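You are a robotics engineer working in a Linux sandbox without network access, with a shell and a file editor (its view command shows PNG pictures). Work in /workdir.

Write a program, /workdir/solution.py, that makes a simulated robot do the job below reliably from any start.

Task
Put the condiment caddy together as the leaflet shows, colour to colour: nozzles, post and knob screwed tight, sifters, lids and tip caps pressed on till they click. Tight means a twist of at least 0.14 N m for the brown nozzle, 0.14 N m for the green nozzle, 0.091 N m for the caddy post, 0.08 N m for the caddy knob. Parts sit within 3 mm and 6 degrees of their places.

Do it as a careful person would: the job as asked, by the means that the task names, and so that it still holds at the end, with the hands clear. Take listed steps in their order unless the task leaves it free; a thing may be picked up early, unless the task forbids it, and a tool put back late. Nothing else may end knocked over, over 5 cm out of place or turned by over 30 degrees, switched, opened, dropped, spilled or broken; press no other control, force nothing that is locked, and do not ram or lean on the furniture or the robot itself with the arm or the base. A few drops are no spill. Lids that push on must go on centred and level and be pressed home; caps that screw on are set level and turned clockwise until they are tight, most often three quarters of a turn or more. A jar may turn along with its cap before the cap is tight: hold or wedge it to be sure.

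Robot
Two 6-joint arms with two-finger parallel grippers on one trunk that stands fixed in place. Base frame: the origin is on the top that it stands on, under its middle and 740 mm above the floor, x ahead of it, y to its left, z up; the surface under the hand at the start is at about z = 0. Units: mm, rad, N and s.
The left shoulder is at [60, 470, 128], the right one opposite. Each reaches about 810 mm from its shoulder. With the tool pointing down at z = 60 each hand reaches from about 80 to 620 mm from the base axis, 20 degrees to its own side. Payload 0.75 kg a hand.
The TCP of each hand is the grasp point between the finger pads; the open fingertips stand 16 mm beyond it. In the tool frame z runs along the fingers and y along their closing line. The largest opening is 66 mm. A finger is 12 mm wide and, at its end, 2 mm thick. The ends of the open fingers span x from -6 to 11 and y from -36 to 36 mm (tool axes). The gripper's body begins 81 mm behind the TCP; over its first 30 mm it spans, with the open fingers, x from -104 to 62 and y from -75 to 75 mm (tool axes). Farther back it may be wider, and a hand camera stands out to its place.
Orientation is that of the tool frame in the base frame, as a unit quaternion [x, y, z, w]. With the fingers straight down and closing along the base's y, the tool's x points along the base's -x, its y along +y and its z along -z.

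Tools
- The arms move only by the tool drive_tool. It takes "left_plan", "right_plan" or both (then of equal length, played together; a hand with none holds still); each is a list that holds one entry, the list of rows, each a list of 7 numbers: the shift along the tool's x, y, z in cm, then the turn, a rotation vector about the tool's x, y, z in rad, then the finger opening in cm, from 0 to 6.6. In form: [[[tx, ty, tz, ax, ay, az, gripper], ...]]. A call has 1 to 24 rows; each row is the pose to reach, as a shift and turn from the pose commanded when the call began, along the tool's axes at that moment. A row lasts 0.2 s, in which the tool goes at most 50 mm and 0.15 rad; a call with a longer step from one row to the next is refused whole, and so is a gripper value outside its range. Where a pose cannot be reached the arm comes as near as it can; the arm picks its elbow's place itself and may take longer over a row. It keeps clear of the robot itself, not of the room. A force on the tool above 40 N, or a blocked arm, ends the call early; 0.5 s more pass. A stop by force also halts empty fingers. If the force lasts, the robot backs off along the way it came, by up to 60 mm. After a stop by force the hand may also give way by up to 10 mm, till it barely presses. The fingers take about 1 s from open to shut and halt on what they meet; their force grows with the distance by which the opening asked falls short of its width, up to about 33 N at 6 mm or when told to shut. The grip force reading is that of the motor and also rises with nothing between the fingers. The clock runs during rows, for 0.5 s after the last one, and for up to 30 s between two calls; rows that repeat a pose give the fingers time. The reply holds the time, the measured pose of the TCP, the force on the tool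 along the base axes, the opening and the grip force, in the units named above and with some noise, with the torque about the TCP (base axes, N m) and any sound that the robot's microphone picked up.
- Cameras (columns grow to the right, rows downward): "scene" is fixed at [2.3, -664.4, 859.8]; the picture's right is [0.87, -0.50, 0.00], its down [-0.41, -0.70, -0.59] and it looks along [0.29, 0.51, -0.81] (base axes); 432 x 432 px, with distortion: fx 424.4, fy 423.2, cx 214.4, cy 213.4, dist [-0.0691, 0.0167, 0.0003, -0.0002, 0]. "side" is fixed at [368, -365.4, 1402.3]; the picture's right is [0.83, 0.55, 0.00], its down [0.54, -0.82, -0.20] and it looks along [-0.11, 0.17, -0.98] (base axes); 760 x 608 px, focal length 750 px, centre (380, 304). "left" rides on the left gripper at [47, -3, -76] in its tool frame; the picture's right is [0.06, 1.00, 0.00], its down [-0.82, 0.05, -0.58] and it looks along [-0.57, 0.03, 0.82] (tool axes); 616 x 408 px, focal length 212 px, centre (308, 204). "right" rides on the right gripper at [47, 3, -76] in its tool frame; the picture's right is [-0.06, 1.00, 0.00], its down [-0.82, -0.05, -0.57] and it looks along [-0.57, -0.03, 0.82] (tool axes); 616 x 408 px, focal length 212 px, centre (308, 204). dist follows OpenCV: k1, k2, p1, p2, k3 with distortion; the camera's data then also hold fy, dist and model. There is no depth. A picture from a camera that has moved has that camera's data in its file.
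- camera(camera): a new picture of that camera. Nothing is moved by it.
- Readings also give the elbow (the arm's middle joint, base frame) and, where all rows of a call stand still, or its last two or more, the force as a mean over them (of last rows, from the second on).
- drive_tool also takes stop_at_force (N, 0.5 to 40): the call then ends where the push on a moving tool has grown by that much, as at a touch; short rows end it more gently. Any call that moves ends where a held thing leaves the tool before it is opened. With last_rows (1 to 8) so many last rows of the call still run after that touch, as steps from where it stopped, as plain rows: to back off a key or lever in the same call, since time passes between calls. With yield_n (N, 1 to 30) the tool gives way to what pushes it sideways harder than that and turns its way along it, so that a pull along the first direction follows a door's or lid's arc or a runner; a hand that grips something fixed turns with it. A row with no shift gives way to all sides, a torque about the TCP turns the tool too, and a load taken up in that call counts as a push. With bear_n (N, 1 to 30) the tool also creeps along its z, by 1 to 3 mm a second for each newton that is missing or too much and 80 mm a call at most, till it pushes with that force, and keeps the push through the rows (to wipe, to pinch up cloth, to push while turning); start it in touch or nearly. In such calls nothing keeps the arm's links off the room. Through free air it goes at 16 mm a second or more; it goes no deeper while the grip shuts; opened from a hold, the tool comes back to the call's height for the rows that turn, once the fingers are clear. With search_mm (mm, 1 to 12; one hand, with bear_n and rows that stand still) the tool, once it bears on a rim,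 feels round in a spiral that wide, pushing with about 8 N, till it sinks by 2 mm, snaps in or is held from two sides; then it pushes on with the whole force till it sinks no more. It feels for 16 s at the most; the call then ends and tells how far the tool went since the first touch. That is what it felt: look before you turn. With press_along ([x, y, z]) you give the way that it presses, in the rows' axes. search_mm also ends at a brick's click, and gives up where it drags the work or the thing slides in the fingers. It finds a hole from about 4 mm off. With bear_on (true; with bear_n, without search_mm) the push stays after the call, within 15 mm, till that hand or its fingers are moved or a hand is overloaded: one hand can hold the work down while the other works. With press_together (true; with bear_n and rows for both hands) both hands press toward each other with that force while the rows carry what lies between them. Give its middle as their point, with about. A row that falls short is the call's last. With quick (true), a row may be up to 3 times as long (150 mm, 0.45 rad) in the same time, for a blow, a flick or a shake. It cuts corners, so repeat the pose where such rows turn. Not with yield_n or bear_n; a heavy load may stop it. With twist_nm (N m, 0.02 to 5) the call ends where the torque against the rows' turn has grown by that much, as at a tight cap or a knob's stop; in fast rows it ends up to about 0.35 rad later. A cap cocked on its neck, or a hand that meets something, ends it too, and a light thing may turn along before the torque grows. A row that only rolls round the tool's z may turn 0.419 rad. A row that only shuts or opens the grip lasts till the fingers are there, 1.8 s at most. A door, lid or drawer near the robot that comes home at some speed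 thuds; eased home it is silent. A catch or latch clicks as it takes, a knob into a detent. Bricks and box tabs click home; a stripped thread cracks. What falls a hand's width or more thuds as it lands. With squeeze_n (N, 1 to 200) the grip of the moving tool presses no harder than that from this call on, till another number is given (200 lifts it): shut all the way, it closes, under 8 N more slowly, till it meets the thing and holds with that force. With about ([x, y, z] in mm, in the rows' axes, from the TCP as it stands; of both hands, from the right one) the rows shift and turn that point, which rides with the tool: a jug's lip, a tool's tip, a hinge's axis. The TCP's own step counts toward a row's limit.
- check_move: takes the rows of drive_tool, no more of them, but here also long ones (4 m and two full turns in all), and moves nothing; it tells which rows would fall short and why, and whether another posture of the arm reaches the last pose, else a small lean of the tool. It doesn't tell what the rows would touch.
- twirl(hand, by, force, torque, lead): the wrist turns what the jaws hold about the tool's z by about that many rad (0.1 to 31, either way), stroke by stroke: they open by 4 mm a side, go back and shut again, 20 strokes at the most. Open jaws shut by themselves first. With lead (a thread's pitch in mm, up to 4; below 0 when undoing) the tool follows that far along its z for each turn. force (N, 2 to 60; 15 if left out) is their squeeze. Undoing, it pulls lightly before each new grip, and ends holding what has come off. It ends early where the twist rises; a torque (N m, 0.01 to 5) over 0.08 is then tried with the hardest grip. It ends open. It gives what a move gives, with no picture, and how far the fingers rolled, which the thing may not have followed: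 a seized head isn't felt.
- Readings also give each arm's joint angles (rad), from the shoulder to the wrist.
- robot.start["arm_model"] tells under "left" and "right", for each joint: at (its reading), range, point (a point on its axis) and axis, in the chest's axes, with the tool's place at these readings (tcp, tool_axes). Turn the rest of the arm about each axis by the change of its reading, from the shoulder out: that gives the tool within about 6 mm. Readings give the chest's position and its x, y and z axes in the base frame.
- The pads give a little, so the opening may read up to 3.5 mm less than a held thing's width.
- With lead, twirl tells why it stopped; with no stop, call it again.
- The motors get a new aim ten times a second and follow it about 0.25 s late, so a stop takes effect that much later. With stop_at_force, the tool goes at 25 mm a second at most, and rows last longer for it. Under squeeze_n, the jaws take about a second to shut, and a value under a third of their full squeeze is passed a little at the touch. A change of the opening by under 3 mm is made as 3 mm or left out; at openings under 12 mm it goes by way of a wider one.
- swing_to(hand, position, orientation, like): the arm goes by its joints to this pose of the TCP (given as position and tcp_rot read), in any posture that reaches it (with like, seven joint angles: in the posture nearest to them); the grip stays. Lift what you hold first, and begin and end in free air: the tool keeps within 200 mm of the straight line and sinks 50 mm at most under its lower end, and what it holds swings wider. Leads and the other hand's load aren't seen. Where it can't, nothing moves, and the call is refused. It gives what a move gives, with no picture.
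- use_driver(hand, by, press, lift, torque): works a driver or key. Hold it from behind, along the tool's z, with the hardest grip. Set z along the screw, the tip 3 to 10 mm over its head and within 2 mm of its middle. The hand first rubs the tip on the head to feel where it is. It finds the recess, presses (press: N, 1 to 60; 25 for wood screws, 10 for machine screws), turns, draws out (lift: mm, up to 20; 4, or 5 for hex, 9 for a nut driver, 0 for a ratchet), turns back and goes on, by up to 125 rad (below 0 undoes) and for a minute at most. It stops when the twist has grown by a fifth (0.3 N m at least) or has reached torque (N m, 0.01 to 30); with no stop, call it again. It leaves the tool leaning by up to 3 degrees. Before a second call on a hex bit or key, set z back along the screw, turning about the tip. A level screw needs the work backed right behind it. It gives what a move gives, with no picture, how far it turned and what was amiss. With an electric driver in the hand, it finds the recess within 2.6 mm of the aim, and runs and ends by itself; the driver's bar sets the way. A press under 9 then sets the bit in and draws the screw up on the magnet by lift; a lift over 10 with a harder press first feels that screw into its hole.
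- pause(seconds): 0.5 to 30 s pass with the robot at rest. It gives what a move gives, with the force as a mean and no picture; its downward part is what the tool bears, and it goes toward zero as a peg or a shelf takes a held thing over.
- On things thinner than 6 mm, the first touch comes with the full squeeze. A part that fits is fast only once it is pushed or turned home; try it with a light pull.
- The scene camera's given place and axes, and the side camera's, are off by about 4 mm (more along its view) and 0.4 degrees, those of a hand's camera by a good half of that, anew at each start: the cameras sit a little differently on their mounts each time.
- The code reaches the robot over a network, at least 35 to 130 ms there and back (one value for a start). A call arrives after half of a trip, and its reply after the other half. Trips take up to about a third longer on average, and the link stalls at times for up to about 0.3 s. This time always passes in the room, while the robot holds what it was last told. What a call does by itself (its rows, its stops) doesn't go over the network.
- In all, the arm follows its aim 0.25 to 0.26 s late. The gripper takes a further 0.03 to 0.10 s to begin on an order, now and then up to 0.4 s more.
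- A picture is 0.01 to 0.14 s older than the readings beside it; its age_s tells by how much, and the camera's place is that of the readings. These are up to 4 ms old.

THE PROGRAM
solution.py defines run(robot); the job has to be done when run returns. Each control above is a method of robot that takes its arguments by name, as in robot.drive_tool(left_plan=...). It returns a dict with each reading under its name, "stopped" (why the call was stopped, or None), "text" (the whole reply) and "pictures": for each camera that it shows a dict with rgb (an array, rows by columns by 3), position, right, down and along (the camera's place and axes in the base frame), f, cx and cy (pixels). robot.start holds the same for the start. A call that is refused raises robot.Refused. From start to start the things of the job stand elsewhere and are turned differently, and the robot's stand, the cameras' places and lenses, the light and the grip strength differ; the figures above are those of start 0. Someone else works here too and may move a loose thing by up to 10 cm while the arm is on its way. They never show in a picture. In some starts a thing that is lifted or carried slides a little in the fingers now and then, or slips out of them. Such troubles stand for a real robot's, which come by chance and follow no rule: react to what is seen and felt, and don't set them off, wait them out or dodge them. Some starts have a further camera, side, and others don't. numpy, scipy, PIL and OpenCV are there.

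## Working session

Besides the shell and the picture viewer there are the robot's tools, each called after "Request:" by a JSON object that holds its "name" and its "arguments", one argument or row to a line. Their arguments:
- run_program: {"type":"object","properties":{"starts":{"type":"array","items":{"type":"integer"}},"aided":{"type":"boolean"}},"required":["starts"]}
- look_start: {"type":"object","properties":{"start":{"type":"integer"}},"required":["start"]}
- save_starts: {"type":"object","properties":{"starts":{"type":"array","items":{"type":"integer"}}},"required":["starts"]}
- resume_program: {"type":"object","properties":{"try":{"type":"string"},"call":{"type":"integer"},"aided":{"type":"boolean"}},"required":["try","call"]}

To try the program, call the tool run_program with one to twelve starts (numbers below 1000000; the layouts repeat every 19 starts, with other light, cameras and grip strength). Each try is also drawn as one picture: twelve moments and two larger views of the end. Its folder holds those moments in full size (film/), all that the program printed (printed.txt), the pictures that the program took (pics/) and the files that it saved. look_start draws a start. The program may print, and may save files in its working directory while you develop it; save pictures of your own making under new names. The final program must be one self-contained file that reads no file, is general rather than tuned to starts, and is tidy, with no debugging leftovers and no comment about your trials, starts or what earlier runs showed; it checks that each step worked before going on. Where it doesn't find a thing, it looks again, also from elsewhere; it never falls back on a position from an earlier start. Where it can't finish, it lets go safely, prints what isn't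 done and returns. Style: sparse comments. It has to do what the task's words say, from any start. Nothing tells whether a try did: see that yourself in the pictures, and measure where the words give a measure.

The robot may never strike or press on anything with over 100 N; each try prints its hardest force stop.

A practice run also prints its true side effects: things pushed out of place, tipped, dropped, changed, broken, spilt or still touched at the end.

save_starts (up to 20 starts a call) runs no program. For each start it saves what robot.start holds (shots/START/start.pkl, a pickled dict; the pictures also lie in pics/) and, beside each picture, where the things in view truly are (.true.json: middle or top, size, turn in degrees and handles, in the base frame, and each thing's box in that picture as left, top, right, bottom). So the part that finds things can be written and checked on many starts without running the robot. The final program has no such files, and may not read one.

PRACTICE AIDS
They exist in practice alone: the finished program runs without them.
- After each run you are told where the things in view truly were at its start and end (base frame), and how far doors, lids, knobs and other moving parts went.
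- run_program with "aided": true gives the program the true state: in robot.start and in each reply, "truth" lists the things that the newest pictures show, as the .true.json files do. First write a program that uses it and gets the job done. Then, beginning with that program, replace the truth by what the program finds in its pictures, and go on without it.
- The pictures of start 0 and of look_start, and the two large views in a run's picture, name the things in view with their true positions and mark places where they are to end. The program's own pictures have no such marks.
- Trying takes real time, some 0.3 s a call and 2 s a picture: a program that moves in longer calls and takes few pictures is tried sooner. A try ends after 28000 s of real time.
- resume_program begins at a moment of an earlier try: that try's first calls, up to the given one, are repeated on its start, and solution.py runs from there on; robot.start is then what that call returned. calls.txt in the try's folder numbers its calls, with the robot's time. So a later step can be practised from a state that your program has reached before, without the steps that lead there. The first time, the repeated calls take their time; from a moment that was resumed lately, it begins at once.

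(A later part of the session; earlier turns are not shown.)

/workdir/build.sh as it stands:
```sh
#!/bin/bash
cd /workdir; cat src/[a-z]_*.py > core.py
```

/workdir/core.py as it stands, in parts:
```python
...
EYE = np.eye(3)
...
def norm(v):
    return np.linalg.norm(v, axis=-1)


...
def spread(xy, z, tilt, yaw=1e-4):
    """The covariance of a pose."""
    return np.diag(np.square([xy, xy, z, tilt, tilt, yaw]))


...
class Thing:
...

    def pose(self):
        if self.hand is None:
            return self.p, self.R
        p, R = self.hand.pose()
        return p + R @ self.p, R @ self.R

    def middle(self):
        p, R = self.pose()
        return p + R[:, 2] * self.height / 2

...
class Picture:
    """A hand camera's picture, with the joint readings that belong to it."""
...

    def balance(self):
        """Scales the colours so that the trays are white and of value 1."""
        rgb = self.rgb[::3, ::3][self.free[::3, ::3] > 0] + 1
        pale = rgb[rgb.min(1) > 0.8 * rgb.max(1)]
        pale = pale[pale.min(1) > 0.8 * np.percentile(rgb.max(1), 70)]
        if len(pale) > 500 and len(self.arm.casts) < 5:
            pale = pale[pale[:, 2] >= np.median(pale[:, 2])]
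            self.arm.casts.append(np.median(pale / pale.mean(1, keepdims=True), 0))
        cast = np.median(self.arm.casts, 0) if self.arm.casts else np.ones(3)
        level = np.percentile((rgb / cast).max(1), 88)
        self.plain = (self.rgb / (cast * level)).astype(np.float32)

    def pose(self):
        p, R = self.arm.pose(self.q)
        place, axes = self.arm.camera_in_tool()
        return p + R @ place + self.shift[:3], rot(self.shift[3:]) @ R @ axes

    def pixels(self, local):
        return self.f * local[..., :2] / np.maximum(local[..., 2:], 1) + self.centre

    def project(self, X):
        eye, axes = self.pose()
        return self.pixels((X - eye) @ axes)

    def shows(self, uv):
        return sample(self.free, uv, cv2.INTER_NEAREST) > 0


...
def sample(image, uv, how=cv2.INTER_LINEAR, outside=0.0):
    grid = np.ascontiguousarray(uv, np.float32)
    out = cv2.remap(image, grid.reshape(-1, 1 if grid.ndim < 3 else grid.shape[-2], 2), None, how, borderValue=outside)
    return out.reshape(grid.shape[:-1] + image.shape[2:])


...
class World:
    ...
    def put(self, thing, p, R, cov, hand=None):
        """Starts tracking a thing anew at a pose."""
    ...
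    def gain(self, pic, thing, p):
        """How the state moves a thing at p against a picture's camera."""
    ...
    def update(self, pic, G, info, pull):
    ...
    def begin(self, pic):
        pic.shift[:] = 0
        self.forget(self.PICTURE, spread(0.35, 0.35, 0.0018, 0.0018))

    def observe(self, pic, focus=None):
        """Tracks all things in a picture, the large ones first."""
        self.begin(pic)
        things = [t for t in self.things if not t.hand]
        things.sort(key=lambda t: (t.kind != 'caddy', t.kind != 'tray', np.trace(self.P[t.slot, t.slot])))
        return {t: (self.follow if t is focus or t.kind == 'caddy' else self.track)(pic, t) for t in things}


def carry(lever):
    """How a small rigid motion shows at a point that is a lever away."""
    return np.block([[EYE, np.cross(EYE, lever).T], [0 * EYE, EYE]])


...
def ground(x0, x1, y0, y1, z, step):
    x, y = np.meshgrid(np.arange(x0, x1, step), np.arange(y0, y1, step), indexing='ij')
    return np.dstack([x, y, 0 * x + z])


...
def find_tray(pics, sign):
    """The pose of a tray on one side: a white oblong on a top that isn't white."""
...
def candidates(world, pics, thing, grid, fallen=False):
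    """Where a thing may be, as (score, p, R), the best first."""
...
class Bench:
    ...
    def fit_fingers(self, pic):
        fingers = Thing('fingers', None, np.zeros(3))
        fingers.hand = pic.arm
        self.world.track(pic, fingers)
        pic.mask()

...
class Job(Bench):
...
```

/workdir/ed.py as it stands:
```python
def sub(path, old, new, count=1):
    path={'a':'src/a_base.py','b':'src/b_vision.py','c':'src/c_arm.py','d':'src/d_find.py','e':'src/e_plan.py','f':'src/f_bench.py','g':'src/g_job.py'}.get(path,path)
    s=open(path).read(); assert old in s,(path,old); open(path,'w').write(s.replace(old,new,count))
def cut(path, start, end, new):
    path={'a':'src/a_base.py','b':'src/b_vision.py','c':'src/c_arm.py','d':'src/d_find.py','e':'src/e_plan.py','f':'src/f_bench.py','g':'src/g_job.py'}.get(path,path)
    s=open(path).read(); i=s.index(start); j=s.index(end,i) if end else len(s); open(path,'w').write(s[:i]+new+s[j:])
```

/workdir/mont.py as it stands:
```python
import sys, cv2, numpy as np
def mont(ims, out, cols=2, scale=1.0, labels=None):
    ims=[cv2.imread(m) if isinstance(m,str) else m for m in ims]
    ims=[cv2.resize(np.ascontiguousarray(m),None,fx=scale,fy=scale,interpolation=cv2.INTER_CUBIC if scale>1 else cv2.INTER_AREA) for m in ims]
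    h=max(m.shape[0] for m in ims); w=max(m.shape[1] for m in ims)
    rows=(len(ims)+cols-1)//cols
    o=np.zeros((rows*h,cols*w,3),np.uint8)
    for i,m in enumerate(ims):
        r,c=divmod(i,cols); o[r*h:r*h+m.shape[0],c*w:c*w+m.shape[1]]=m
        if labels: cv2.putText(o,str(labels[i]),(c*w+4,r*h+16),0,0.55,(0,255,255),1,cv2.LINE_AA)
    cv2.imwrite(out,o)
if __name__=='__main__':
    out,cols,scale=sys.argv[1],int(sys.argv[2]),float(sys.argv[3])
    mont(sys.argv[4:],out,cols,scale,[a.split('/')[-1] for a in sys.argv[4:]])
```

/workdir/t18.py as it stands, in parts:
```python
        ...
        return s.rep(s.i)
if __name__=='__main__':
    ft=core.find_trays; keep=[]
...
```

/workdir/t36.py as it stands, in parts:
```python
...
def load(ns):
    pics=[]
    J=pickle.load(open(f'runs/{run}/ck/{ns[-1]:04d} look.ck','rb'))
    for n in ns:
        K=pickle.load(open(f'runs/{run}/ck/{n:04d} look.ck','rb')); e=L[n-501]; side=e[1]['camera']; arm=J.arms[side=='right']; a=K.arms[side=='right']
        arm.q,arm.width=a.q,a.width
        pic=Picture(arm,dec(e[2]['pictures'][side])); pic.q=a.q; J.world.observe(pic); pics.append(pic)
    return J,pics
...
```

View /workdir/v/a.png

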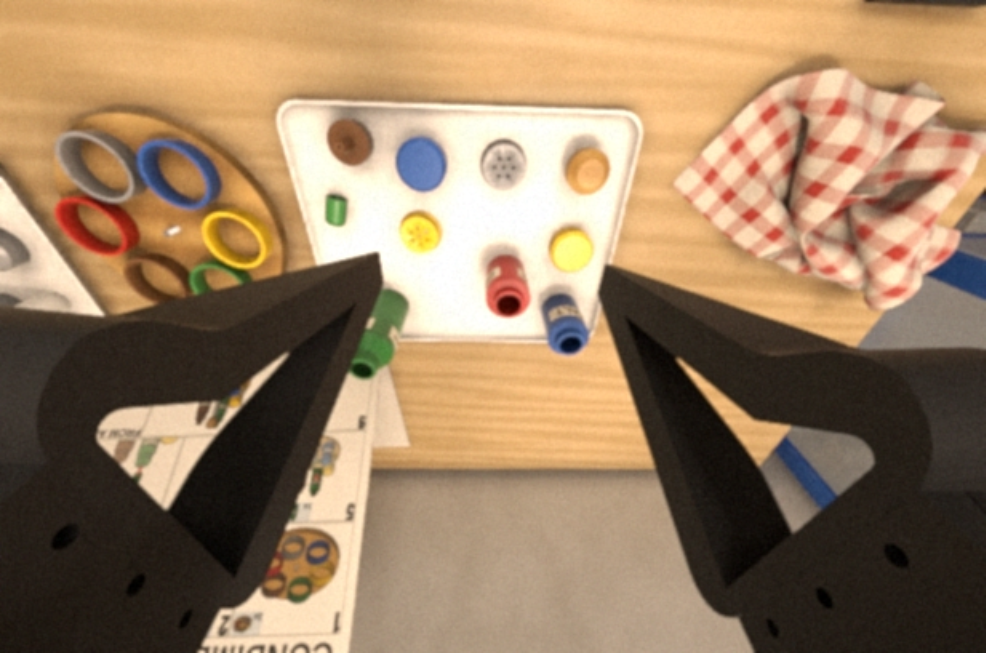

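Request:
{"name": "save_starts", "arguments": {
  "starts": [1000,1001,1002,1003,1004,1005,1006,1007,1008,1009,1010,1011,1012,1013,1014,1015,1016,1017,1018,1019]
}}

```text
shots/1000: start.pkl, pics/000_scene.true.json, pics/000_right.true.json, pics/000_left.true.json, pics/000_side.true.json
shots/1001: start.pkl, pics/000_scene.true.json, pics/000_right.true.json, pics/000_left.true.json, pics/000_side.true.json
shots/1002: start.pkl, pics/000_scene.true.json, pics/000_right.true.json, pics/000_left.true.json, pics/000_side.true.json
shots/1003: start.pkl, pics/000_scene.true.json, pics/000_right.true.json, pics/000_left.true.json, pics/000_side.true.json
shots/1004: start.pkl, pics/000_scene.true.json, pics/000_right.true.json, pics/000_left.true.json, pics/000_side.true.json
shots/1005: start.pkl, pics/000_scene.true.json, pics/000_right.true.json, pics/000_left.true.json, pics/000_side.true.json
shots/1006: start.pkl, pics/000_scene.true.json, pics/000_right.true.json, pics/000_left.true.json, pics/000_side.true.json
shots/1007: start.pkl, pics/000_scene.true.json, pics/000_right.true.json, pics/000_left.true.json, pics/000_side.true.json
shots/1008: start.pkl, pics/000_scene.true.json, pics/000_right.true.json, pics/000_left.true.json, pics/000_side.true.json
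shots/1009: start.pkl, pics/000_scene.true.json, pics/000_right.true.json, pics/000_left.true.json, pics/000_side.true.json
shots/1010: start.pkl, pics/000_scene.true.json, pics/000_right.true.json, pics/000_left.true.json, pics/000_side.true.json
shots/1011: start.pkl, pics/000_scene.true.json, pics/000_right.true.json, pics/000_left.true.json, pics/000_side.true.json
shots/1012: start.pkl, pics/000_scene.true.json, pics/000_right.true.json, pics/000_left.true.json, pics/000_side.true.json
shots/1013: start.pkl, pics/000_scene.true.json, pics/000_right.true.json, pics/000_left.true.json, pics/000_side.true.json
shots/1014: start.pkl, pics/000_scene.true.json, pics/000_right.true.json, pics/000_left.true.json, pics/000_side.true.json
shots/1015: start.pkl, pics/000_scene.true.json, pics/000_right.true.json, pics/000_left.true.json, pics/000_side.true.json
shots/1016: start.pkl, pics/000_scene.true.json, pics/000_right.true.json, pics/000_left.true.json, pics/000_side.true.json
shots/1017: start.pkl, pics/000_scene.true.json, pics/000_right.true.json, pics/000_left.true.json, pics/000_side.true.json
shots/1018: start.pkl, pics/000_scene.true.json, pics/000_right.true.json, pics/000_left.true.json, pics/000_side.true.json
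shots/1019: start.pkl, pics/000_scene.true.json, pics/000_right.true.json, pics/000_left.true.json, pics/000_side.true.json
```

```bash
ls /workdir/shots/1000 /workdir/shots/1000/pics
```

```text
/workdir/shots/1000:
pics
start.pkl

/workdir/shots/1000/pics:
000_left.json
000_left.png
000_left.true.json
000_right.json
000_right.png
000_right.true.json
000_scene.json
000_scene.png
000_scene.true.json
000_side.json
000_side.png
000_side.true.json
```

Request:
{"name": "save_starts", "arguments": {
  "starts": [1020,1021,1022,1023,1024,1025,1026,1027,1028,1029,1030,1031,1032,1033,1034,1035,1036,1037,1038,1039]
}}

```text
shots/1020: start.pkl, pics/000_scene.true.json, pics/000_right.true.json, pics/000_left.true.json, pics/000_side.true.json
shots/1021: start.pkl, pics/000_scene.true.json, pics/000_right.true.json, pics/000_left.true.json, pics/000_side.true.json
shots/1022: start.pkl, pics/000_scene.true.json, pics/000_right.true.json, pics/000_left.true.json, pics/000_side.true.json
shots/1023: start.pkl, pics/000_scene.true.json, pics/000_right.true.json, pics/000_left.true.json, pics/000_side.true.json
shots/1024: start.pkl, pics/000_scene.true.json, pics/000_right.true.json, pics/000_left.true.json, pics/000_side.true.json
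shots/1025: start.pkl, pics/000_scene.true.json, pics/000_right.true.json, pics/000_left.true.json, pics/000_side.true.json
shots/1026: start.pkl, pics/000_scene.true.json, pics/000_right.true.json, pics/000_left.true.json, pics/000_side.true.json
shots/1027: start.pkl, pics/000_scene.true.json, pics/000_right.true.json, pics/000_left.true.json, pics/000_side.true.json
shots/1028: start.pkl, pics/000_scene.true.json, pics/000_right.true.json, pics/000_left.true.json, pics/000_side.true.json
shots/1029: start.pkl, pics/000_scene.true.json, pics/000_right.true.json, pics/000_left.true.json, pics/000_side.true.json
shots/1030: start.pkl, pics/000_scene.true.json, pics/000_right.true.json, pics/000_left.true.json, pics/000_side.true.json
shots/1031: start.pkl, pics/000_scene.true.json, pics/000_right.true.json, pics/000_left.true.json, pics/000_side.true.json
shots/1032: start.pkl, pics/000_scene.true.json, pics/000_right.true.json, pics/000_left.true.json, pics/000_side.true.json
shots/1033: start.pkl, pics/000_scene.true.json, pics/000_right.true.json, pics/000_left.true.json, pics/000_side.true.json
shots/1034: start.pkl, pics/000_scene.true.json, pics/000_right.true.json, pics/000_left.true.json, pics/000_side.true.json
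shots/1035: start.pkl, pics/000_scene.true.json, pics/000_right.true.json, pics/000_left.true.json, pics/000_side.true.json
shots/1036: start.pkl, pics/000_scene.true.json, pics/000_right.true.json, pics/000_left.true.json, pics/000_side.true.json
shots/1037: start.pkl, pics/000_scene.true.json, pics/000_right.true.json, pics/000_left.true.json, pics/000_side.true.json
shots/1038: start.pkl, pics/000_scene.true.json, pics/000_right.true.json, pics/000_left.true.json, pics/000_side.true.json
shots/1039: start.pkl, pics/000_scene.true.json, pics/000_right.true.json, pics/000_left.true.json, pics/000_side.true.json
```

Request:
{"name": "save_starts", "arguments": {
  "starts": [1040,1041,1042,1043,1044,1045,1046,1047,1048,1049,1050,1051,1052,1053,1054,1055,1056,1057,1058,1059]
}}

```text
shots/1040: start.pkl, pics/000_scene.true.json, pics/000_right.true.json, pics/000_left.true.json, pics/000_side.true.json
shots/1041: start.pkl, pics/000_scene.true.json, pics/000_right.true.json, pics/000_left.true.json, pics/000_side.true.json
shots/1042: start.pkl, pics/000_scene.true.json, pics/000_right.true.json, pics/000_left.true.json, pics/000_side.true.json
shots/1043: start.pkl, pics/000_scene.true.json, pics/000_right.true.json, pics/000_left.true.json, pics/000_side.true.json
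shots/1044: start.pkl, pics/000_scene.true.json, pics/000_right.true.json, pics/000_left.true.json, pics/000_side.true.json
shots/1045: start.pkl, pics/000_scene.true.json, pics/000_right.true.json, pics/000_left.true.json, pics/000_side.true.json
shots/1046: start.pkl, pics/000_scene.true.json, pics/000_right.true.json, pics/000_left.true.json, pics/000_side.true.json
shots/1047: start.pkl, pics/000_scene.true.json, pics/000_right.true.json, pics/000_left.true.json, pics/000_side.true.json
shots/1048: start.pkl, pics/000_scene.true.json, pics/000_right.true.json, pics/000_left.true.json, pics/000_side.true.json
shots/1049: start.pkl, pics/000_scene.true.json, pics/000_right.true.json, pics/000_left.true.json, pics/000_side.true.json
shots/1050: start.pkl, pics/000_scene.true.json, pics/000_right.true.json, pics/000_left.true.json, pics/000_side.true.json
shots/1051: start.pkl, pics/000_scene.true.json, pics/000_right.true.json, pics/000_left.true.json, pics/000_side.true.json
shots/1052: start.pkl, pics/000_scene.true.json, pics/000_right.true.json, pics/000_left.true.json, pics/000_side.true.json
shots/1053: start.pkl, pics/000_scene.true.json, pics/000_right.true.json, pics/000_left.true.json, pics/000_side.true.json
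shots/1054: start.pkl, pics/000_scene.true.json, pics/000_right.true.json, pics/000_left.true.json, pics/000_side.true.json
shots/1055: start.pkl, pics/000_scene.true.json, pics/000_right.true.json, pics/000_left.true.json, pics/000_side.true.json
shots/1056: start.pkl, pics/000_scene.true.json, pics/000_right.true.json, pics/000_left.true.json, pics/000_side.true.json
shots/1057: start.pkl, pics/000_scene.true.json, pics/000_right.true.json, pics/000_left.true.json, pics/000_side.true.json
shots/1058: start.pkl, pics/000_scene.true.json, pics/000_right.true.json, pics/000_left.true.json, pics/000_side.true.json
shots/1059: start.pkl, pics/000_scene.true.json, pics/000_right.true.json, pics/000_left.true.json, pics/000_side.true.json
```

Request:
{"name": "save_starts", "arguments": {
  "starts": [1060,1061,1062,1063,1064,1065,1066,1067,1068,1069,1070,1071,1072,1073,1074,1075,1076,1077,1078,113]
}}

```text
shots/1060: start.pkl, pics/000_scene.true.json, pics/000_right.true.json, pics/000_left.true.json, pics/000_side.true.json
shots/1061: start.pkl, pics/000_scene.true.json, pics/000_right.true.json, pics/000_left.true.json, pics/000_side.true.json
shots/1062: start.pkl, pics/000_scene.true.json, pics/000_right.true.json, pics/000_left.true.json, pics/000_side.true.json
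shots/1063: start.pkl, pics/000_scene.true.json, pics/000_right.true.json, pics/000_left.true.json, pics/000_side.true.json
shots/1064: start.pkl, pics/000_scene.true.json, pics/000_right.true.json, pics/000_left.true.json, pics/000_side.true.json
shots/1065: start.pkl, pics/000_scene.true.json, pics/000_right.true.json, pics/000_left.true.json, pics/000_side.true.json
shots/1066: start.pkl, pics/000_scene.true.json, pics/000_right.true.json, pics/000_left.true.json, pics/000_side.true.json
shots/1067: start.pkl, pics/000_scene.true.json, pics/000_right.true.json, pics/000_left.true.json, pics/000_side.true.json
shots/1068: start.pkl, pics/000_scene.true.json, pics/000_right.true.json, pics/000_left.true.json, pics/000_side.true.json
shots/1069: start.pkl, pics/000_scene.true.json, pics/000_right.true.json, pics/000_left.true.json, pics/000_side.true.json
shots/1070: start.pkl, pics/000_scene.true.json, pics/000_right.true.json, pics/000_left.true.json, pics/000_side.true.json
shots/1071: start.pkl, pics/000_scene.true.json, pics/000_right.true.json, pics/000_left.true.json, pics/000_side.true.json
shots/1072: start.pkl, pics/000_scene.true.json, pics/000_right.true.json, pics/000_left.true.json, pics/000_side.true.json
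shots/1073: start.pkl, pics/000_scene.true.json, pics/000_right.true.json, pics/000_left.true.json, pics/000_side.true.json
shots/1074: start.pkl, pics/000_scene.true.json, pics/000_right.true.json, pics/000_left.true.json, pics/000_side.true.json
shots/1075: start.pkl, pics/000_scene.true.json, pics/000_right.true.json, pics/000_left.true.json, pics/000_side.true.json
shots/1076: start.pkl, pics/000_scene.true.json, pics/000_right.true.json, pics/000_left.true.json, pics/000_side.true.json
shots/1077: start.pkl, pics/000_scene.true.json, pics/000_right.true.json, pics/000_left.true.json, pics/000_side.true.json
shots/1078: start.pkl, pics/000_scene.true.json, pics/000_right.true.json, pics/000_left.true.json, pics/000_side.true.json
shots/113: start.pkl, pics/000_scene.true.json, pics/000_right.true.json, pics/000_left.true.json, pics/000_side.true.json
```

```bash
cd /workdir; python3 - <<'E'
import json
d=json.load(open('shots/1000/pics/000_left.true.json')); print(type(d), (d if isinstance(d,list) else list(d.items()))[:2])
E
```

```text
<class 'dict'> [('time_s', 0.0), ('things', [{'name': 'condiment caddy', 'centre': [341.0, -147.0, 16.0], 'size': [184.0, 184.0, 32.0], 'yaw': -91.0, 'tilt': 0, 'foot_top_z': [0.0, 32.0], 'box': [0, 13, 95, 170]}, {'name': 'blue salt shaker', 'centre': [424.0, 240.0, 38.0], 'size': [42.0, 42.0, 68.0], 'yaw': -102.0, 'tilt': 0, 'foot_top_z': [4.0, 72.0], 'box': [306, 150, 342, 198]}, {'name': 'grey pepper shaker', 'centre': [424.0, -380.0, 38.0], 'size': [42.0, 42.0, 68.0], 'yaw': -78.0, 'tilt': 0, 'foot_top_z': [4.0, 72.0]}, {'name': 'brown soy sauce cruet', 'centre': [424.0, -450.0, 59.0], 'size': [42.0, 42.0, 110.0], 'yaw': -114.0, 'tilt': 0, 'foot_top_z': [4.0, 114.0]}, {'name': 'red chilli shaker', 'centre': [386.0, 167.0, 38.0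], 'size': [42.0, 42.0, 68.0], 'yaw': -171.0, 'tilt': 0, 'foot_top_z': [4.0, 72.0], 'box': [239, 120, 284, 169]}, {'name': 'yellow garlic shaker', 'centre': [350.0, -520.0, 38.0], 'size': [42.0, 42.0, 68.0], 'yaw': -78.0, 'tilt': 0, 'foot_top_z': [4.0, 72.0]}, {'name': 'green vinegar cruet', 'centre': [424.0, 100.0, 59.0], 'size': [42.0, 42.0, 110.0], 'yaw': -66.0, 'tilt': 0, 'foot_top_z': [4.0, 114.0], 'box': [175, 149, 238, 209]}, {'name': 'blue sifter', 'centre': [279.0, -415.0, 11.0], 'size': [41.0, 41.0, 14.0], 'yaw': -28.0, 'tilt': 0, 'foot_top_z': [4.0, 18.0]}, {'name': 'blue shaker lid', 'centre': [269.0, 83.0, 14.0], 'size': [43.0, 43.0, 20.0], 'yaw': 179.0, 'tilt': 0, 'foot_top_z': [4.0, 24.0], 'box': [142, 0, 197, 47]}, {'name': 'grey sifter', 'centre': [295.0, 171.0, 11.0], 'size': [41.0, 41.0, 14.0], 'yaw': -20.0, 'tilt': 0, 'foot_top_z': [4.0, 18.0], 'box': [244, 27, 283, 75]}, {'name': 'grey shaker lid', 'centre': [350.0, -310.0, 14.0], 'size': [43.0, 43.0, 20.0], 'yaw': 90.0, 'tilt': 0, 'foot_top_z': [4.0, 24.0]}, {'name': 'brown nozzle', 'centre': [290.0, 28.0, 22.0], 'size': [34.0, 34.0, 35.0], 'yaw': 104.0, 'tilt': 0, 'foot_top_z': [4.0, 39.0], 'box': [102, 24, 149, 65]}, {'name': 'brown tip cap', 'centre': [428.0, -279.0, 13.0], 'size': [19.0, 19.0, 25.0], 'yaw': -178.0, 'tilt': 89, 'foot_top_z': [4.0, 23.0]}, {'name': 'red sifter', 'centre': [350.0, -450.0, 11.0], 'size': [41.0, 41.0, 14.0], 'yaw': 90.0, 'tilt': 0, 'foot_top_z': [4.0, 18.0]}, {'name': 'red shaker lid', 'centre': [276.0, -310.0, 14.0], 'size': [43.0, 43.0, 20.0], 'yaw': 90.0, 'tilt': 0, 'foot_top_z': [4.0, 24.0]}, {'name': 'yellow sifter', 'centre': [350.0, 100.0, 11.0], 'size': [41.0, 41.0, 14.0], 'yaw': 90.0, 'tilt': 0, 'foot_top_z': [4.0, 18.0], 'box': [191, 87, 228, 125]}])]
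```

```bash
cd /workdir; cat > t50.py <<'E'
import cv2,numpy as np,glob,os,pickle
np.set_printoptions(suppress=True,precision=2,linewidth=200)
rows=[]
for d in sorted(glob.glob('shots/*'),key=lambda s:int(s[6:])):
    for side in('left','right'):
        im=cv2.imread(f'{d}/pics/000_{side}.png')[...,::-1].astype(np.float32)
        if int(d[6:])<1000 or True:
            im=pickle.load(open(d+'/start.pkl','rb'))['pictures'][side]['rgb'].astype(np.float32)
        b=cv2.GaussianBlur(im,(0,0),1.5)
        fin=np.vstack([b[330:400,10:120].reshape(-1,3),b[330:400,-120:-10].reshape(-1,3)]); fin=fin.mean(0)
        top=b[:150].reshape(-1,3); clip=(top.max(1)>250).mean(); clip3=(top.min(1)>250).mean()
        x=top/(fin/fin.mean()); ok=(x.min(1)>.85*x.max(1))&(top.max(1)<248); pale=top[ok]; pale=pale[pale[:,2]>=np.percentile(pale[:,2],60)]; w=np.median(pale,0)
        rows.append((d[6:],side,fin,w,clip,clip3,np.percentile(top.max(1),88)))
pickle.dump(rows,open('c3.pkl','wb'))
F=np.array([r[2]/r[2].mean() for r in rows]); W=np.array([r[3]/r[3].mean() for r in rows])
print('finger',F.mean(0),F.std(0),F.min(0),F.max(0)); print('white',W.mean(0),W.std(0),W.min(0),W.max(0)); print('ratio',(W/F).mean(0).round(3),(W/F).std(0).round(3),(W/F).min(0),(W/F).max(0))
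print('finger level',np.percentile([r[2].mean() for r in rows],[0,10,50,90,100])); print('level',np.percentile([r[6] for r in rows],[0,10,50,90,100]))
print('white/finger',np.percentile([r[3].mean()/r[2].mean() for r in rows],[0,10,50,90,100]))
print('clip',np.percentile([r[4] for r in rows],[50,75,90,95,100]),np.percentile([r[5] for r in rows],[50,75,90,95,100]))
for key in (lambda r:-r[4],lambda r:r[3][2]/r[3][0],lambda r:-r[3][2]/r[3][0],lambda r:r[6]):
    for r in sorted(rows,key=key)[:6]: print(r[0],r[1],r[2],r[3].round(),round(r[4],2),round(r[5],2),round(r[3][2]/r[3][0],2))
    print()
E
OMP_NUM_THREADS=1 python3 t50.py
```

```text
finger [1.12 1.02 0.87] [0.05 0.01 0.05] [0.98 0.99 0.73] [1.27 1.07 0.98]
white [1.08 1.01 0.92] [0.07 0.01 0.07] [0.95 0.96 0.7 ] [1.28 1.05 1.02]
ratio [0.96 0.99 1.06] [0.02 0.01 0.03] [0.93 0.95 0.92] [1.05 1.02 1.1 ]
finger level [12.46 16.37 20.73 26.84 44.85]
level [150.68 165.33 192.67 225.01 254.55]
white/finger [ 4.04  6.6   8.1   9.5  11.27]
clip [0.   0.   0.02 0.06 0.3 ] [0.  0.  0.  0.  0.1]
113 left [34.67 27.9  21.12] [237. 181. 146.] 0.3 0.06 0.62
1065 left [34.82 32.03 27.78] [236. 218. 201.] 0.21 0.1 0.85
15 left [30.54 27.35 24.71] [232. 221. 213.] 0.14 0.05 0.92
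1070 right [31.54 28.59 23.48] [198. 186. 164.] 0.11 0.0 0.83
18 left [31.68 28.44 22.86] [219. 197. 169.] 0.11 0.01 0.77
1027 right [37.53 34.94 31.86] [223. 217. 211.] 0.11 0.08 0.95

1004 right [22.15 19.1  13.68] [162. 133.  90.] 0.0 0.0 0.55
1058 left [19.64 16.11 11.54] [153. 124.  85.] 0.0 0.0 0.56
1077 right [18.01 15.76 11.52] [127. 105.  71.] 0.0 0.0 0.56
1038 left [17.68 13.74 10.39] [147. 113.  83.] 0.0 0.0 0.57
14 right [18.05 15.31 11.45] [121. 100.  70.] 0.0 0.0 0.58
1058 right [19.21 16.96 12.68] [161. 137.  94.] 0.0 0.0 0.58

1076 left [17.71 19.1  17.61] [169. 182. 180.] 0.0 0.0 1.07
1039 left [23.95 24.48 22.75] [192. 201. 199.] 0.0 0.0 1.04
1000 left [25.82 25.55 24.96] [198. 201. 203.] 0.0 0.0 1.03
1073 left [17.03 16.76 15.43] [170. 175. 175.] 0.0 0.0 1.03
1027 left [22.7  22.03 20.58] [213. 218. 219.] 0.0 0.0 1.03
1057 left [26.37 26.07 24.4 ] [202. 206. 206.] 0.0 0.0 1.02

1007 right [16.87 14.68 11.53] [130. 109.  79.] 0.0 0.0 0.61
14 right [18.05 15.31 11.45] [121. 100.  70.] 0.0 0.0 0.58
1015 right [17.3  16.09 13.81] [146. 143. 135.] 0.0 0.0 0.92
1022 right [17.63 16.74 14.02] [149. 149. 139.] 0.0 0.0 0.93
9 right [18.63 16.01 12.25] [124. 103.  73.] 0.0 0.0 0.59
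1025 right [17.41 15.57 13.16] [128. 119. 111.] 0.0 0.0 0.87
```

```bash
cd /workdir; cat > t51.py <<'E'
import cv2,numpy as np,glob,os,pickle
from mont import mont
np.set_printoptions(suppress=True,precision=2,linewidth=200)
rows=[]
for d in sorted(glob.glob('shots/*'),key=lambda s:int(s[6:])):
    S=pickle.load(open(d+'/start.pkl','rb'))
    for side in('left','right'):
        im=S['pictures'][side]['rgb'].astype(np.float32)
        b=cv2.GaussianBlur(im,(0,0),1.5)
        fin=np.vstack([b[330:400,10:120].reshape(-1,3),b[330:400,-120:-10].reshape(-1,3)]); fin=fin.mean(0)
        top=b[:150].reshape(-1,3); clip=(top.max(1)>250).mean()
        t=top[top.max(1)<246]; ratio=t[:,2]/t[:,0]; br=t[t[:,1]>np.percentile(t[:,1],50)]; ratio=br[:,2]/br[:,0]
        pale=br[ratio>np.percentile(ratio,93)-.05]; w=np.median(pale,0)
        rows.append((d[6:],side,fin,w,clip,len(pale)/len(top)))
F=np.array([r[2]/r[2].mean() for r in rows]); W=np.array([r[3]/r[3].mean() for r in rows])
print('white',W.mean(0),W.std(0),W.min(0),W.max(0)); print('ratio',np.median(W/F,0).round(3),(W/F).std(0).round(3),(W/F).min(0),(W/F).max(0))
x=np.log(F[:,2]/F[:,0]); y=np.log(W[:,2]/W[:,0]); A=np.polyfit(x,y,1); print(A,np.percentile(y-np.polyval(A,x),[0,2,10,50,90,98,100]))
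for key in (lambda r:r[3][2]/r[3][0],lambda r:r[3][2]/r[3][0]/(r[2][2]/r[2][0])):
    for r in sorted(rows,key=key)[:8]: print(r[0],r[1],r[2],r[3].round(),round(r[4],2),round(r[5],2),round(r[3][2]/r[3][0],2),round(r[2][2]/r[2][0],2))
    print()
pick=[r for r in sorted(rows,key=lambda r:r[3][2]/r[3][0])[:5]]+sorted(rows,key=lambda r:-r[4])[1:5]
print(' '.join(f'shots/{r[0]}/pics/000_{r[1]}.png' for r in pick))
os.system('python3 mont.py v/a.png 3 0.7 '+' '.join(f'shots/{r[0]}/pics/000_{r[1]}.png' for r in pick))
E
OMP_NUM_THREADS=1 python3 t51.py
```

```text
white [1.04 1.01 0.95] [0.03 0.01 0.03] [0.95 0.99 0.86] [1.13 1.04 1.02]
ratio [0.94 0.99 1.09] [0.02 0.01 0.04] [0.87 0.97 1.02] [0.99 1.   1.21]
[0.54 0.04] [-0.08 -0.05 -0.03  0.    0.03  0.04  0.06]
1021 left [25.89 20.96 15.1 ] [189. 168. 143.] 0.0 0.25 0.76 0.58
1024 left [27.5  22.23 16.57] [221. 197. 171.] 0.05 0.13 0.77 0.6
1024 right [28.17 23.2  17.88] [219. 196. 170.] 0.08 0.15 0.77 0.63
113 left [34.67 27.9  21.12] [229. 205. 180.] 0.3 0.09 0.79 0.61
1058 left [19.64 16.11 11.54] [194. 178. 154.] 0.0 0.31 0.79 0.59
1004 right [22.15 19.1  13.68] [171. 160. 137.] 0.0 0.41 0.8 0.62
1040 left [28.77 24.37 19.12] [200. 183. 162.] 0.04 0.17 0.81 0.66
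1056 right [33.4  29.45 23.42] [214. 199. 173.] 0.02 0.16 0.81 0.7

1014 right [37.58 37.59 35.75] [181. 183. 177.] 0.07 0.23 0.98 0.95
7 left [28.22 28.12 25.79] [187. 189. 181.] 0.0 0.21 0.97 0.91
1000 left [25.82 25.55 24.96] [186. 189. 191.] 0.0 0.3 1.03 0.97
1078 right [27.31 26.81 24.66] [199. 200. 192.] 0.01 0.18 0.96 0.9
1076 left [17.71 19.1  17.61] [157. 170. 168.] 0.0 0.3 1.07 0.99
11 right [26.88 25.79 24.94] [199. 198. 198.] 0.03 0.18 1.0 0.93
1 right [27.9  26.84 24.26] [181. 178. 169.] 0.0 0.26 0.93 0.87
16 right [25.26 24.19 22.79] [193. 190. 187.] 0.0 0.23 0.97 0.9

shots/1021/pics/000_left.png shots/1024/pics/000_left.png shots/1024/pics/000_right.png shots/113/pics/000_left.png shots/1058/pics/000_left.png shots/1065/pics/000_left.png shots/15/pics/000_left.png shots/1070/pics/000_right.png shots/18/pics/000_left.png
```

View /workdir/v/a.png

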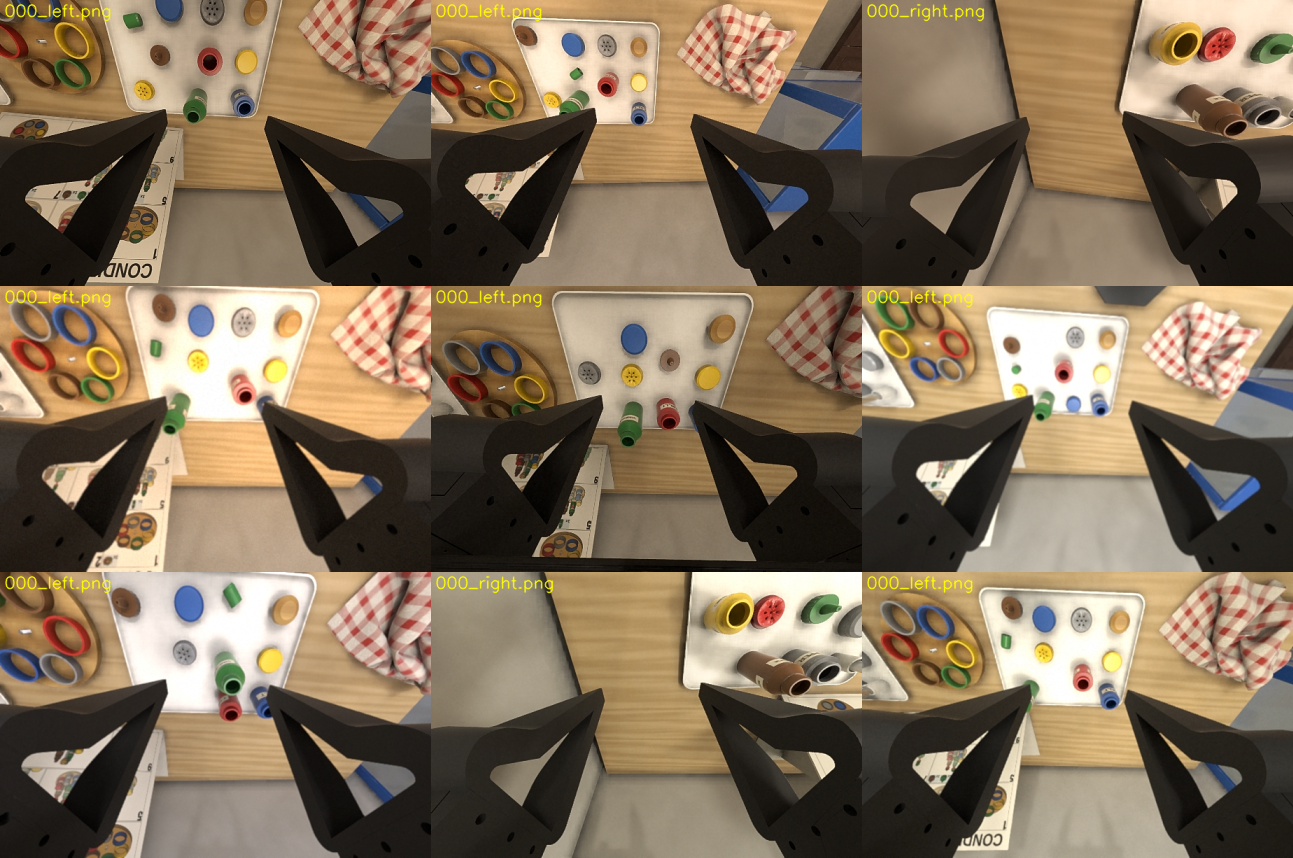

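```bash
cd /workdir; cp core.py core_old.py; python3 - <<'E'
from ed import *
cut('b',"    def balance(self):","    def pose(self):",'''    def balance(self):
        """Scales the colours so that the trays are white and of value 1."""
        rgb, free, casts = self.rgb[::3, ::3] + 1, self.free[::3, ::3] > 0, self.arm.casts
        if len(casts) < 5:
            # The black fingers show the cast roughly, and twice as strongly as pale things do.
            dark = rgb[~free]
            dark = dark[dark[:, 1] <= np.median(dark[:, 1])].mean(0)
            rough = np.sqrt(dark / dark.mean()) * [0.98, 1, 1.02]
            pale = rgb[free & (rgb.max(2) < 248)] / rough
            pale = pale[pale.min(1) > np.maximum(0.87 * pale.max(1), 0.75 * np.percentile(pale.max(1), 70))]
            if len(pale) > 300:
                pale = pale[pale[:, 2] >= np.median(pale[:, 2])]
                rough = rough * np.median(pale / pale.mean(1, keepdims=True), 0)
            casts.append(rough)
        plain = self.rgb / np.median(casts, 0)
        # A channel at its limit is taken to be as bright as the brightest.
        plain += np.clip((self.rgb - 246) / 7, 0, 1) * (plain.max(2, keepdims=True) - plain)
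        self.plain = (plain / np.percentile(plain[::3, ::3][free].max(1), 88)).astype(np.float32)

''')
E
./build.sh
cat > t52.py <<'E'
# finding on the start pictures of saved starts: python3 t52.py module out [starts]
import sys,pickle,json,types,glob,importlib,numpy as np,cv2
C=importlib.import_module(sys.argv[1]); globals().update({k:v for k,v in vars(C).items() if not k.startswith('__')})
def short(n):
    w=n.split(); return 'caddy' if w[-1]=='caddy' else w[0]+' '+('tip cap' if w[-1]=='cap' else w[-1])
def setup(s,side):
    S=pickle.load(open(f'shots/{s}/start.pkl','rb')); J=Job(types.SimpleNamespace(start=S)); arm=J.arms[side=='right']; W=J.world
    pic=Picture(arm,S['pictures'][side]); J.fit_fingers(pic)
    T={short(t['name']):t for t in json.load(open(f'shots/{s}/pics/000_{side}.true.json'))['things']}
    vis=[]
    for part in J.parts:
        t=T.get(part.name)
        if not t: continue
        if t['tilt']>45: continue
        W.put(part,[*t['centre'][:2],4],EYE,spread(.3,.05,1e-4))
        b=t.get('box')
        if b and min(b)>3 and b[2]<612 and pic.shows(np.array([[b[0],b[3]],[b[2],b[3]]],float)).all(): vis.append((part,np.array([b[0]+b[2],b[1]+b[3]])/2))
    if len(vis)<3: return None
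    W.begin(pic)
    for noise in (12,5,3):
        for part,uv in vis:
            X=part.middle(); Jm=np.transpose(pic.project(X+EYE)-pic.project(X))@carry(X-part.p)[:3]/noise
            W.update(pic,W.gain(pic,part,part.p),Jm.T@Jm,Jm.T@((uv-pic.project(X))/noise))
    Q=W.observe(pic); Q=W.observe(pic)
    return J,pic,T,[v[0] for v in vis],Q
def test(s,side):
    r=setup(s,side)
    if not r: return None
    J,pic,T,vis,Q=r; W=J.world; arm=pic.arm; out={'cast':arm.casts[0] if arm.casts else None}
    grid = ground(-100, 760, -800, 800, 9, 4.0); uv=pic.project(grid); rgb=sample(pic.plain,uv)
    pose=find_tray([pic],arm.sign); out['tray']=pose and pose[0]
    grid=ground(150,520,-640,640,4,3.).reshape(-1,3); mid=np.mean([t.p for t in vis],0); grid=grid[norm(grid-mid)<190]
    for part in vis:
        p=part.p; W.things.remove(part); c=candidates(W,[pic],part,grid); W.things.append(part)
        good=[x[0] for x in c if norm(x[1]-p)<8]; bad=[x[0] for x in c if norm(x[1]-p)>=8]
        out[part.name]=(Q[part] or 0,max(good,default=0),max(bad,default=0))
    return out
if __name__=='__main__':
    starts=sys.argv[3:] or sorted((d[6:] for d in glob.glob('shots/*')),key=int)
    R={(s,side):test(s,side) for s in starts for side in('left','right')}
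    pickle.dump(R,open(sys.argv[2],'wb'))
E
export OMP_NUM_THREADS=1; (time python3 t52.py core n.pkl) 2>&1 | tail -5 & python3 t52.py core_old o.pkl; wait
cat > t53.py <<'E'
import pickle,sys,numpy as np
for f in sys.argv[1:]:
    R={k:v for k,v in pickle.load(open(f,'rb')).items() if v}; print('==',f,len(R),'no tray',[k[0]+k[1][0] for k,v in R.items() if v['tray'] is None])
    for n in sorted({n for v in R.values() for n in v}-{'cast','tray'}):
        a=[(k,v[n]) for k,v in R.items() if n in v]; A=np.array([x[1] for x in a])
        print(f'{n:14s}',len(a),'Q',np.percentile(A[:,0],[0,5,50]).round(2),'good',np.percentile(A[:,1],[0,5,50]).round(2),'bad',np.percentile(A[:,2],[95,100]).round(2),[k[0]+k[1][0] for k,x in a if x[1]<max(.45,x[2]+.03)][:9])
E
python3 t53.py o.pkl n.pkl
```

```text
real	2m5.652s
user	2m1.881s
sys	0m1.255s
== o.pkl 177 no tray ['0r', '1l', '2l', '2r', '3r', '4r', '5r', '7r', '8r', '9r', '10r', '11r', '12r', '14l', '15r', '18r', '113l', '113r', '1000r', '1001r', '1006r', '1007l', '1007r', '1009r', '1010l', '1011r', '1013l', '1013r', '1015l', '1015r', '1016r', '1017r', '1019r', '1020r', '1021l', '1022r', '1024l', '1024r', '1025r', '1026l', '1026r', '1027l', '1027r', '1028l', '1028r', '1029r', '1030l', '1030r', '1031r', '1032r', '1033r', '1034r', '1035l', '1035r', '1036r', '1037r', '1038r', '1039r', '1041r', '1042l', '1044r', '1045r', '1047l', '1047r', '1048r', '1050r', '1051l', '1051r', '1053r', '1055r', '1056r', '1057l', '1057r', '1058r', '1059l', '1060r', '1062r', '1063r', '1064r', '1066l', '1066r', '1067r', '1068r', '1069r', '1070r', '1072r', '1073l', '1074r', '1075r', '1076r', '1077r']
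blue lid       115 Q [0.77 0.81 0.89] good [0.   0.   0.65] bad [0. 0.] ['2r', '3r', '4r', '8r', '9r', '10r', '12r', '13r', '15r']
blue shaker    66 Q [0.52 0.62 0.75] good [0.   0.4  0.58] bad [0.28 0.3 ] ['1021l', '1024l', '1051l', '1056l', '1073r']
blue sifter    62 Q [0.68 0.73 0.84] good [0. 0. 0.] bad [0.16 0.2 ] ['2r', '8r', '9r', '10r', '12r', '13r', '15r', '18r', '113r']
brown cruet    4 Q [0.4  0.43 0.61] good [0.36 0.37 0.48] bad [0. 0.] ['1056r']
brown nozzle   117 Q [0.71 0.75 0.83] good [0.   0.   0.62] bad [0.23 0.35] ['0r', '4r', '6r', '13r', '14r', '1007r', '1010r', '1011r', '1019r']
brown tip cap  24 Q [0.83 0.87 0.92] good [0. 0. 0.] bad [0.56 0.57] ['4r', '18r', '113r', '1010r', '1011r', '1025r', '1029r', '1030r', '1044r']
green cruet    46 Q [0.56 0.6  0.69] good [0.38 0.47 0.55] bad [0. 0.] ['113l']
grey lid       55 Q [0.66 0.73 0.85] good [0.   0.   0.56] bad [0.24 0.29] ['1006r', '1018l', '1028r', '1032l', '1056l', '1070l', '1073r', '1074l', '1076r']
grey shaker    11 Q [0.57 0.58 0.64] good [0.37 0.38 0.43] bad [0.31 0.32] ['5r', '1013r', '1024r', '1031r', '1032r', '1050r', '1051r', '1062r', '1070r']
grey sifter    102 Q [0.32 0.79 0.86] good [0.  0.  0.6] bad [0.31 0.32] ['2r', '4r', '8r', '12r', '15r', '18r', '113l', '113r', '1000r']
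red lid        54 Q [0.76 0.79 0.88] good [0.   0.48 0.68] bad [0. 0.] ['1018l', '1073r', '1076r']
red shaker     96 Q [0.57 0.64 0.75] good [0.  0.  0.6] bad [0.28 0.32] ['18r', '113r', '1000r', '1029r', '1054r', '1070l', '1073r', '1076r']
red sifter     79 Q [0.66 0.69 0.8 ] good [0. 0. 0.] bad [0.16 0.24] ['0r', '2r', '3r', '4r', '7r', '8r', '9r', '10r', '12r']
yellow shaker  27 Q [0.52 0.54 0.6 ] good [0. 0. 0.] bad [0.3 0.3] ['4r', '6r', '13r', '1010r', '1012r', '1024r', '1041r', '1042r', '1049r']
yellow sifter  125 Q [0.   0.79 0.88] good [0.   0.   0.55] bad [0.32 0.35] ['0r', '2r', '6r', '7r', '8r', '9r', '10r', '13r', '18r']
== n.pkl 177 no tray ['0r', '1l', '2l', '2r', '3r', '5r', '7r', '8r', '9r', '10r', '11r', '12r', '14l', '15r', '18r', '113r', '1000r', '1001r', '1006r', '1007l', '1007r', '1009r', '1010l', '1011r', '1013l', '1013r', '1015l', '1015r', '1016r', '1017r', '1019r', '1020r', '1022r', '1024r', '1025r', '1026l', '1026r', '1027l', '1027r', '1028l', '1028r', '1029r', '1030l', '1030r', '1031r', '1032r', '1033r', '1034r', '1035l', '1035r', '1036r', '1037r', '1038r', '1039r', '1041r', '1042l', '1044r', '1045r', '1047l', '1047r', '1048r', '1050r', '1051l', '1051r', '1053r', '1055r', '1056r', '1057l', '1057r', '1058r', '1059l', '1060r', '1062r', '1063r', '1064r', '1066l', '1066r', '1067r', '1068r', '1069r', '1070r', '1072r', '1073l', '1074r', '1075r', '1076r', '1077r']
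blue lid       115 Q [0.77 0.81 0.89] good [0.   0.   0.65] bad [0. 0.] ['2r', '3r', '4r', '8r', '9r', '10r', '12r', '13r', '15r']
blue shaker    66 Q [0.63 0.64 0.75] good [0.   0.52 0.59] bad [0.2 0.3] ['1056l', '1073r']
blue sifter    62 Q [0.68 0.73 0.84] good [0. 0. 0.] bad [0.16 0.2 ] ['2r', '8r', '9r', '10r', '12r', '13r', '15r', '18r', '113r']
brown cruet    4 Q [0.43 0.45 0.61] good [0.36 0.38 0.48] bad [0. 0.] ['1056r']
brown nozzle   117 Q [0.71 0.75 0.83] good [0.   0.   0.62] bad [0.23 0.35] ['0r', '4r', '6r', '13r', '14r', '1007r', '1010r', '1011r', '1019r']
brown tip cap  24 Q [0.82 0.87 0.92] good [0. 0. 0.] bad [0.56 0.56] ['4r', '18r', '113r', '1010r', '1011r', '1025r', '1029r', '1030r', '1044r']
green cruet    46 Q [0.52 0.6  0.69] good [0.43 0.46 0.55] bad [0. 0.] ['113l', '1018l']
grey lid       55 Q [0.66 0.73 0.85] good [0.   0.   0.57] bad [0.24 0.29] ['1006r', '1018l', '1028r', '1032l', '1056l', '1070l', '1073r', '1074l', '1076r']
grey shaker    11 Q [0.56 0.58 0.65] good [0.39 0.4  0.44] bad [0.32 0.32] ['1024r', '1031r', '1032r', '1050r', '1051r', '1062r', '1070r']
grey sifter    102 Q [0.76 0.8  0.86] good [0.  0.  0.6] bad [0.29 0.32] ['2r', '4r', '8r', '12r', '15r', '18r', '113r', '1000r', '1001r']
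red lid        54 Q [0.76 0.79 0.88] good [0.   0.56 0.68] bad [0. 0.] ['1018l', '1073r', '1076r']
red shaker     96 Q [0.57 0.64 0.75] good [0.   0.   0.59] bad [0.28 0.32] ['18r', '113r', '1000r', '1029r', '1054r', '1070l', '1073r', '1076r']
red sifter     79 Q [0.66 0.69 0.8 ] good [0. 0. 0.] bad [0.16 0.24] ['0r', '2r', '3r', '4r', '7r', '8r', '9r', '10r', '12r']
yellow shaker  27 Q [0.53 0.56 0.6 ] good [0.   0.   0.46] bad [0.3  0.31] ['4r', '6r', '13r', '1010r', '1012r', '1041r', '1042r', '1049r', '1053r']
yellow sifter  125 Q [0.   0.8  0.88] good [0.   0.   0.55] bad [0.32 0.35] ['0r', '2r', '6r', '7r', '8r', '9r', '10r', '13r', '18r']
```

```bash
cd /workdir; python3 - <<'E'
from ed import *
sub('t52.py',"; grid=grid[norm(grid-mid)<190]","")
sub('t52.py',"p=part.p; W.things.remove(part); c=candidates(W,[pic],part,grid)","p=part.p\n        if norm(p-pic.pose()[0])>420: continue\n        W.things.remove(part); c=candidates(W,[pic],part,grid[norm(grid-p)<130])")
sub('t53.py',"'no tray',[k[0]+k[1][0] for k,v in R.items() if v['tray'] is None])","'no tray',sum(v['tray'] is None for v in R.values()))")
E
export OMP_NUM_THREADS=1; python3 t52.py core n.pkl & python3 t52.py core_old o.pkl; wait; python3 t53.py o.pkl n.pkl
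```

```text
== o.pkl 177 no tray 91
blue lid       102 Q [0.78 0.83 0.89] good [0.63 0.65 0.68] bad [0. 0.] []
blue shaker    52 Q [0.52 0.63 0.75] good [0.33 0.52 0.58] bad [0.28 0.3 ] ['1021l', '1051l']
blue sifter    50 Q [0.68 0.72 0.84] good [0.34 0.49 0.63] bad [0. 0.] ['1006r']
brown cruet    4 Q [0.4  0.43 0.61] good [0.36 0.37 0.48] bad [0. 0.] ['1056r']
brown nozzle   105 Q [0.71 0.75 0.83] good [0.52 0.59 0.64] bad [0. 0.] []
brown tip cap  8 Q [0.87 0.88 0.93] good [0.58 0.59 0.61] bad [0.56 0.57] ['1044r']
green cruet    38 Q [0.56 0.61 0.69] good [0.38 0.49 0.56] bad [0. 0.] ['113l']
grey lid       49 Q [0.66 0.73 0.85] good [0.35 0.48 0.57] bad [0.22 0.26] ['1028r']
grey shaker    11 Q [0.57 0.58 0.64] good [0.37 0.38 0.43] bad [0.31 0.32] ['5r', '1013r', '1024r', '1031r', '1032r', '1050r', '1051r', '1062r', '1070r']
grey sifter    83 Q [0.32 0.8  0.86] good [0.   0.5  0.62] bad [0.   0.18] ['113l', '1024l', '1065l']
red lid        53 Q [0.76 0.79 0.88] good [0.62 0.63 0.68] bad [0. 0.] []
red shaker     81 Q [0.57 0.65 0.75] good [0.   0.52 0.61] bad [0.24 0.32] ['1070l']
red sifter     26 Q [0.7  0.74 0.8 ] good [0.44 0.45 0.57] bad [0. 0.] ['7r', '1034r']
yellow shaker  15 Q [0.52 0.54 0.6 ] good [0.   0.   0.48] bad [0.3 0.3] ['1024r', '1056r', '1062r', '1070r']
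yellow sifter  105 Q [0.75 0.8  0.88] good [0.37 0.43 0.65] bad [0. 0.] ['113l', '1006r', '1046l', '1070l', '1072l', '1074l', '1078l']
== n.pkl 177 no tray 87
blue lid       102 Q [0.78 0.83 0.89] good [0.64 0.65 0.68] bad [0. 0.] []
blue shaker    52 Q [0.63 0.65 0.75] good [0.51 0.53 0.59] bad [0.27 0.3 ] []
blue sifter    50 Q [0.68 0.73 0.84] good [0.34 0.49 0.64] bad [0. 0.] ['1006r']
brown cruet    4 Q [0.43 0.45 0.61] good [0.36 0.38 0.48] bad [0. 0.] ['1056r']
brown nozzle   105 Q [0.71 0.75 0.83] good [0.52 0.58 0.64] bad [0. 0.] []
brown tip cap  8 Q [0.87 0.88 0.93] good [0.58 0.59 0.61] bad [0.56 0.57] ['1044r']
green cruet    38 Q [0.52 0.61 0.69] good [0.43 0.48 0.56] bad [0. 0.] ['113l']
grey lid       49 Q [0.66 0.73 0.85] good [0.35 0.48 0.57] bad [0.22 0.26] ['1028r']
grey shaker    11 Q [0.56 0.58 0.65] good [0.39 0.4  0.44] bad [0.32 0.32] ['1024r', '1031r', '1032r', '1050r', '1051r', '1062r', '1070r']
grey sifter    83 Q [0.76 0.8  0.86] good [0.42 0.54 0.63] bad [0.   0.28] ['1065l']
red lid        53 Q [0.76 0.79 0.88] good [0.62 0.63 0.68] bad [0. 0.] []
red shaker     81 Q [0.57 0.65 0.76] good [0.   0.52 0.6 ] bad [0.28 0.3 ] ['1070l']
red sifter     26 Q [0.7  0.73 0.79] good [0.44 0.45 0.57] bad [0. 0.] ['7r', '1034r']
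yellow shaker  15 Q [0.57 0.58 0.61] good [0.45 0.46 0.5 ] bad [0.31 0.31] ['1062r']
yellow sifter  105 Q [0.75 0.81 0.88] good [0.37 0.43 0.65] bad [0. 0.] ['113l', '1006r', '1046l', '1070l', '1072l', '1074l', '1078l']
```

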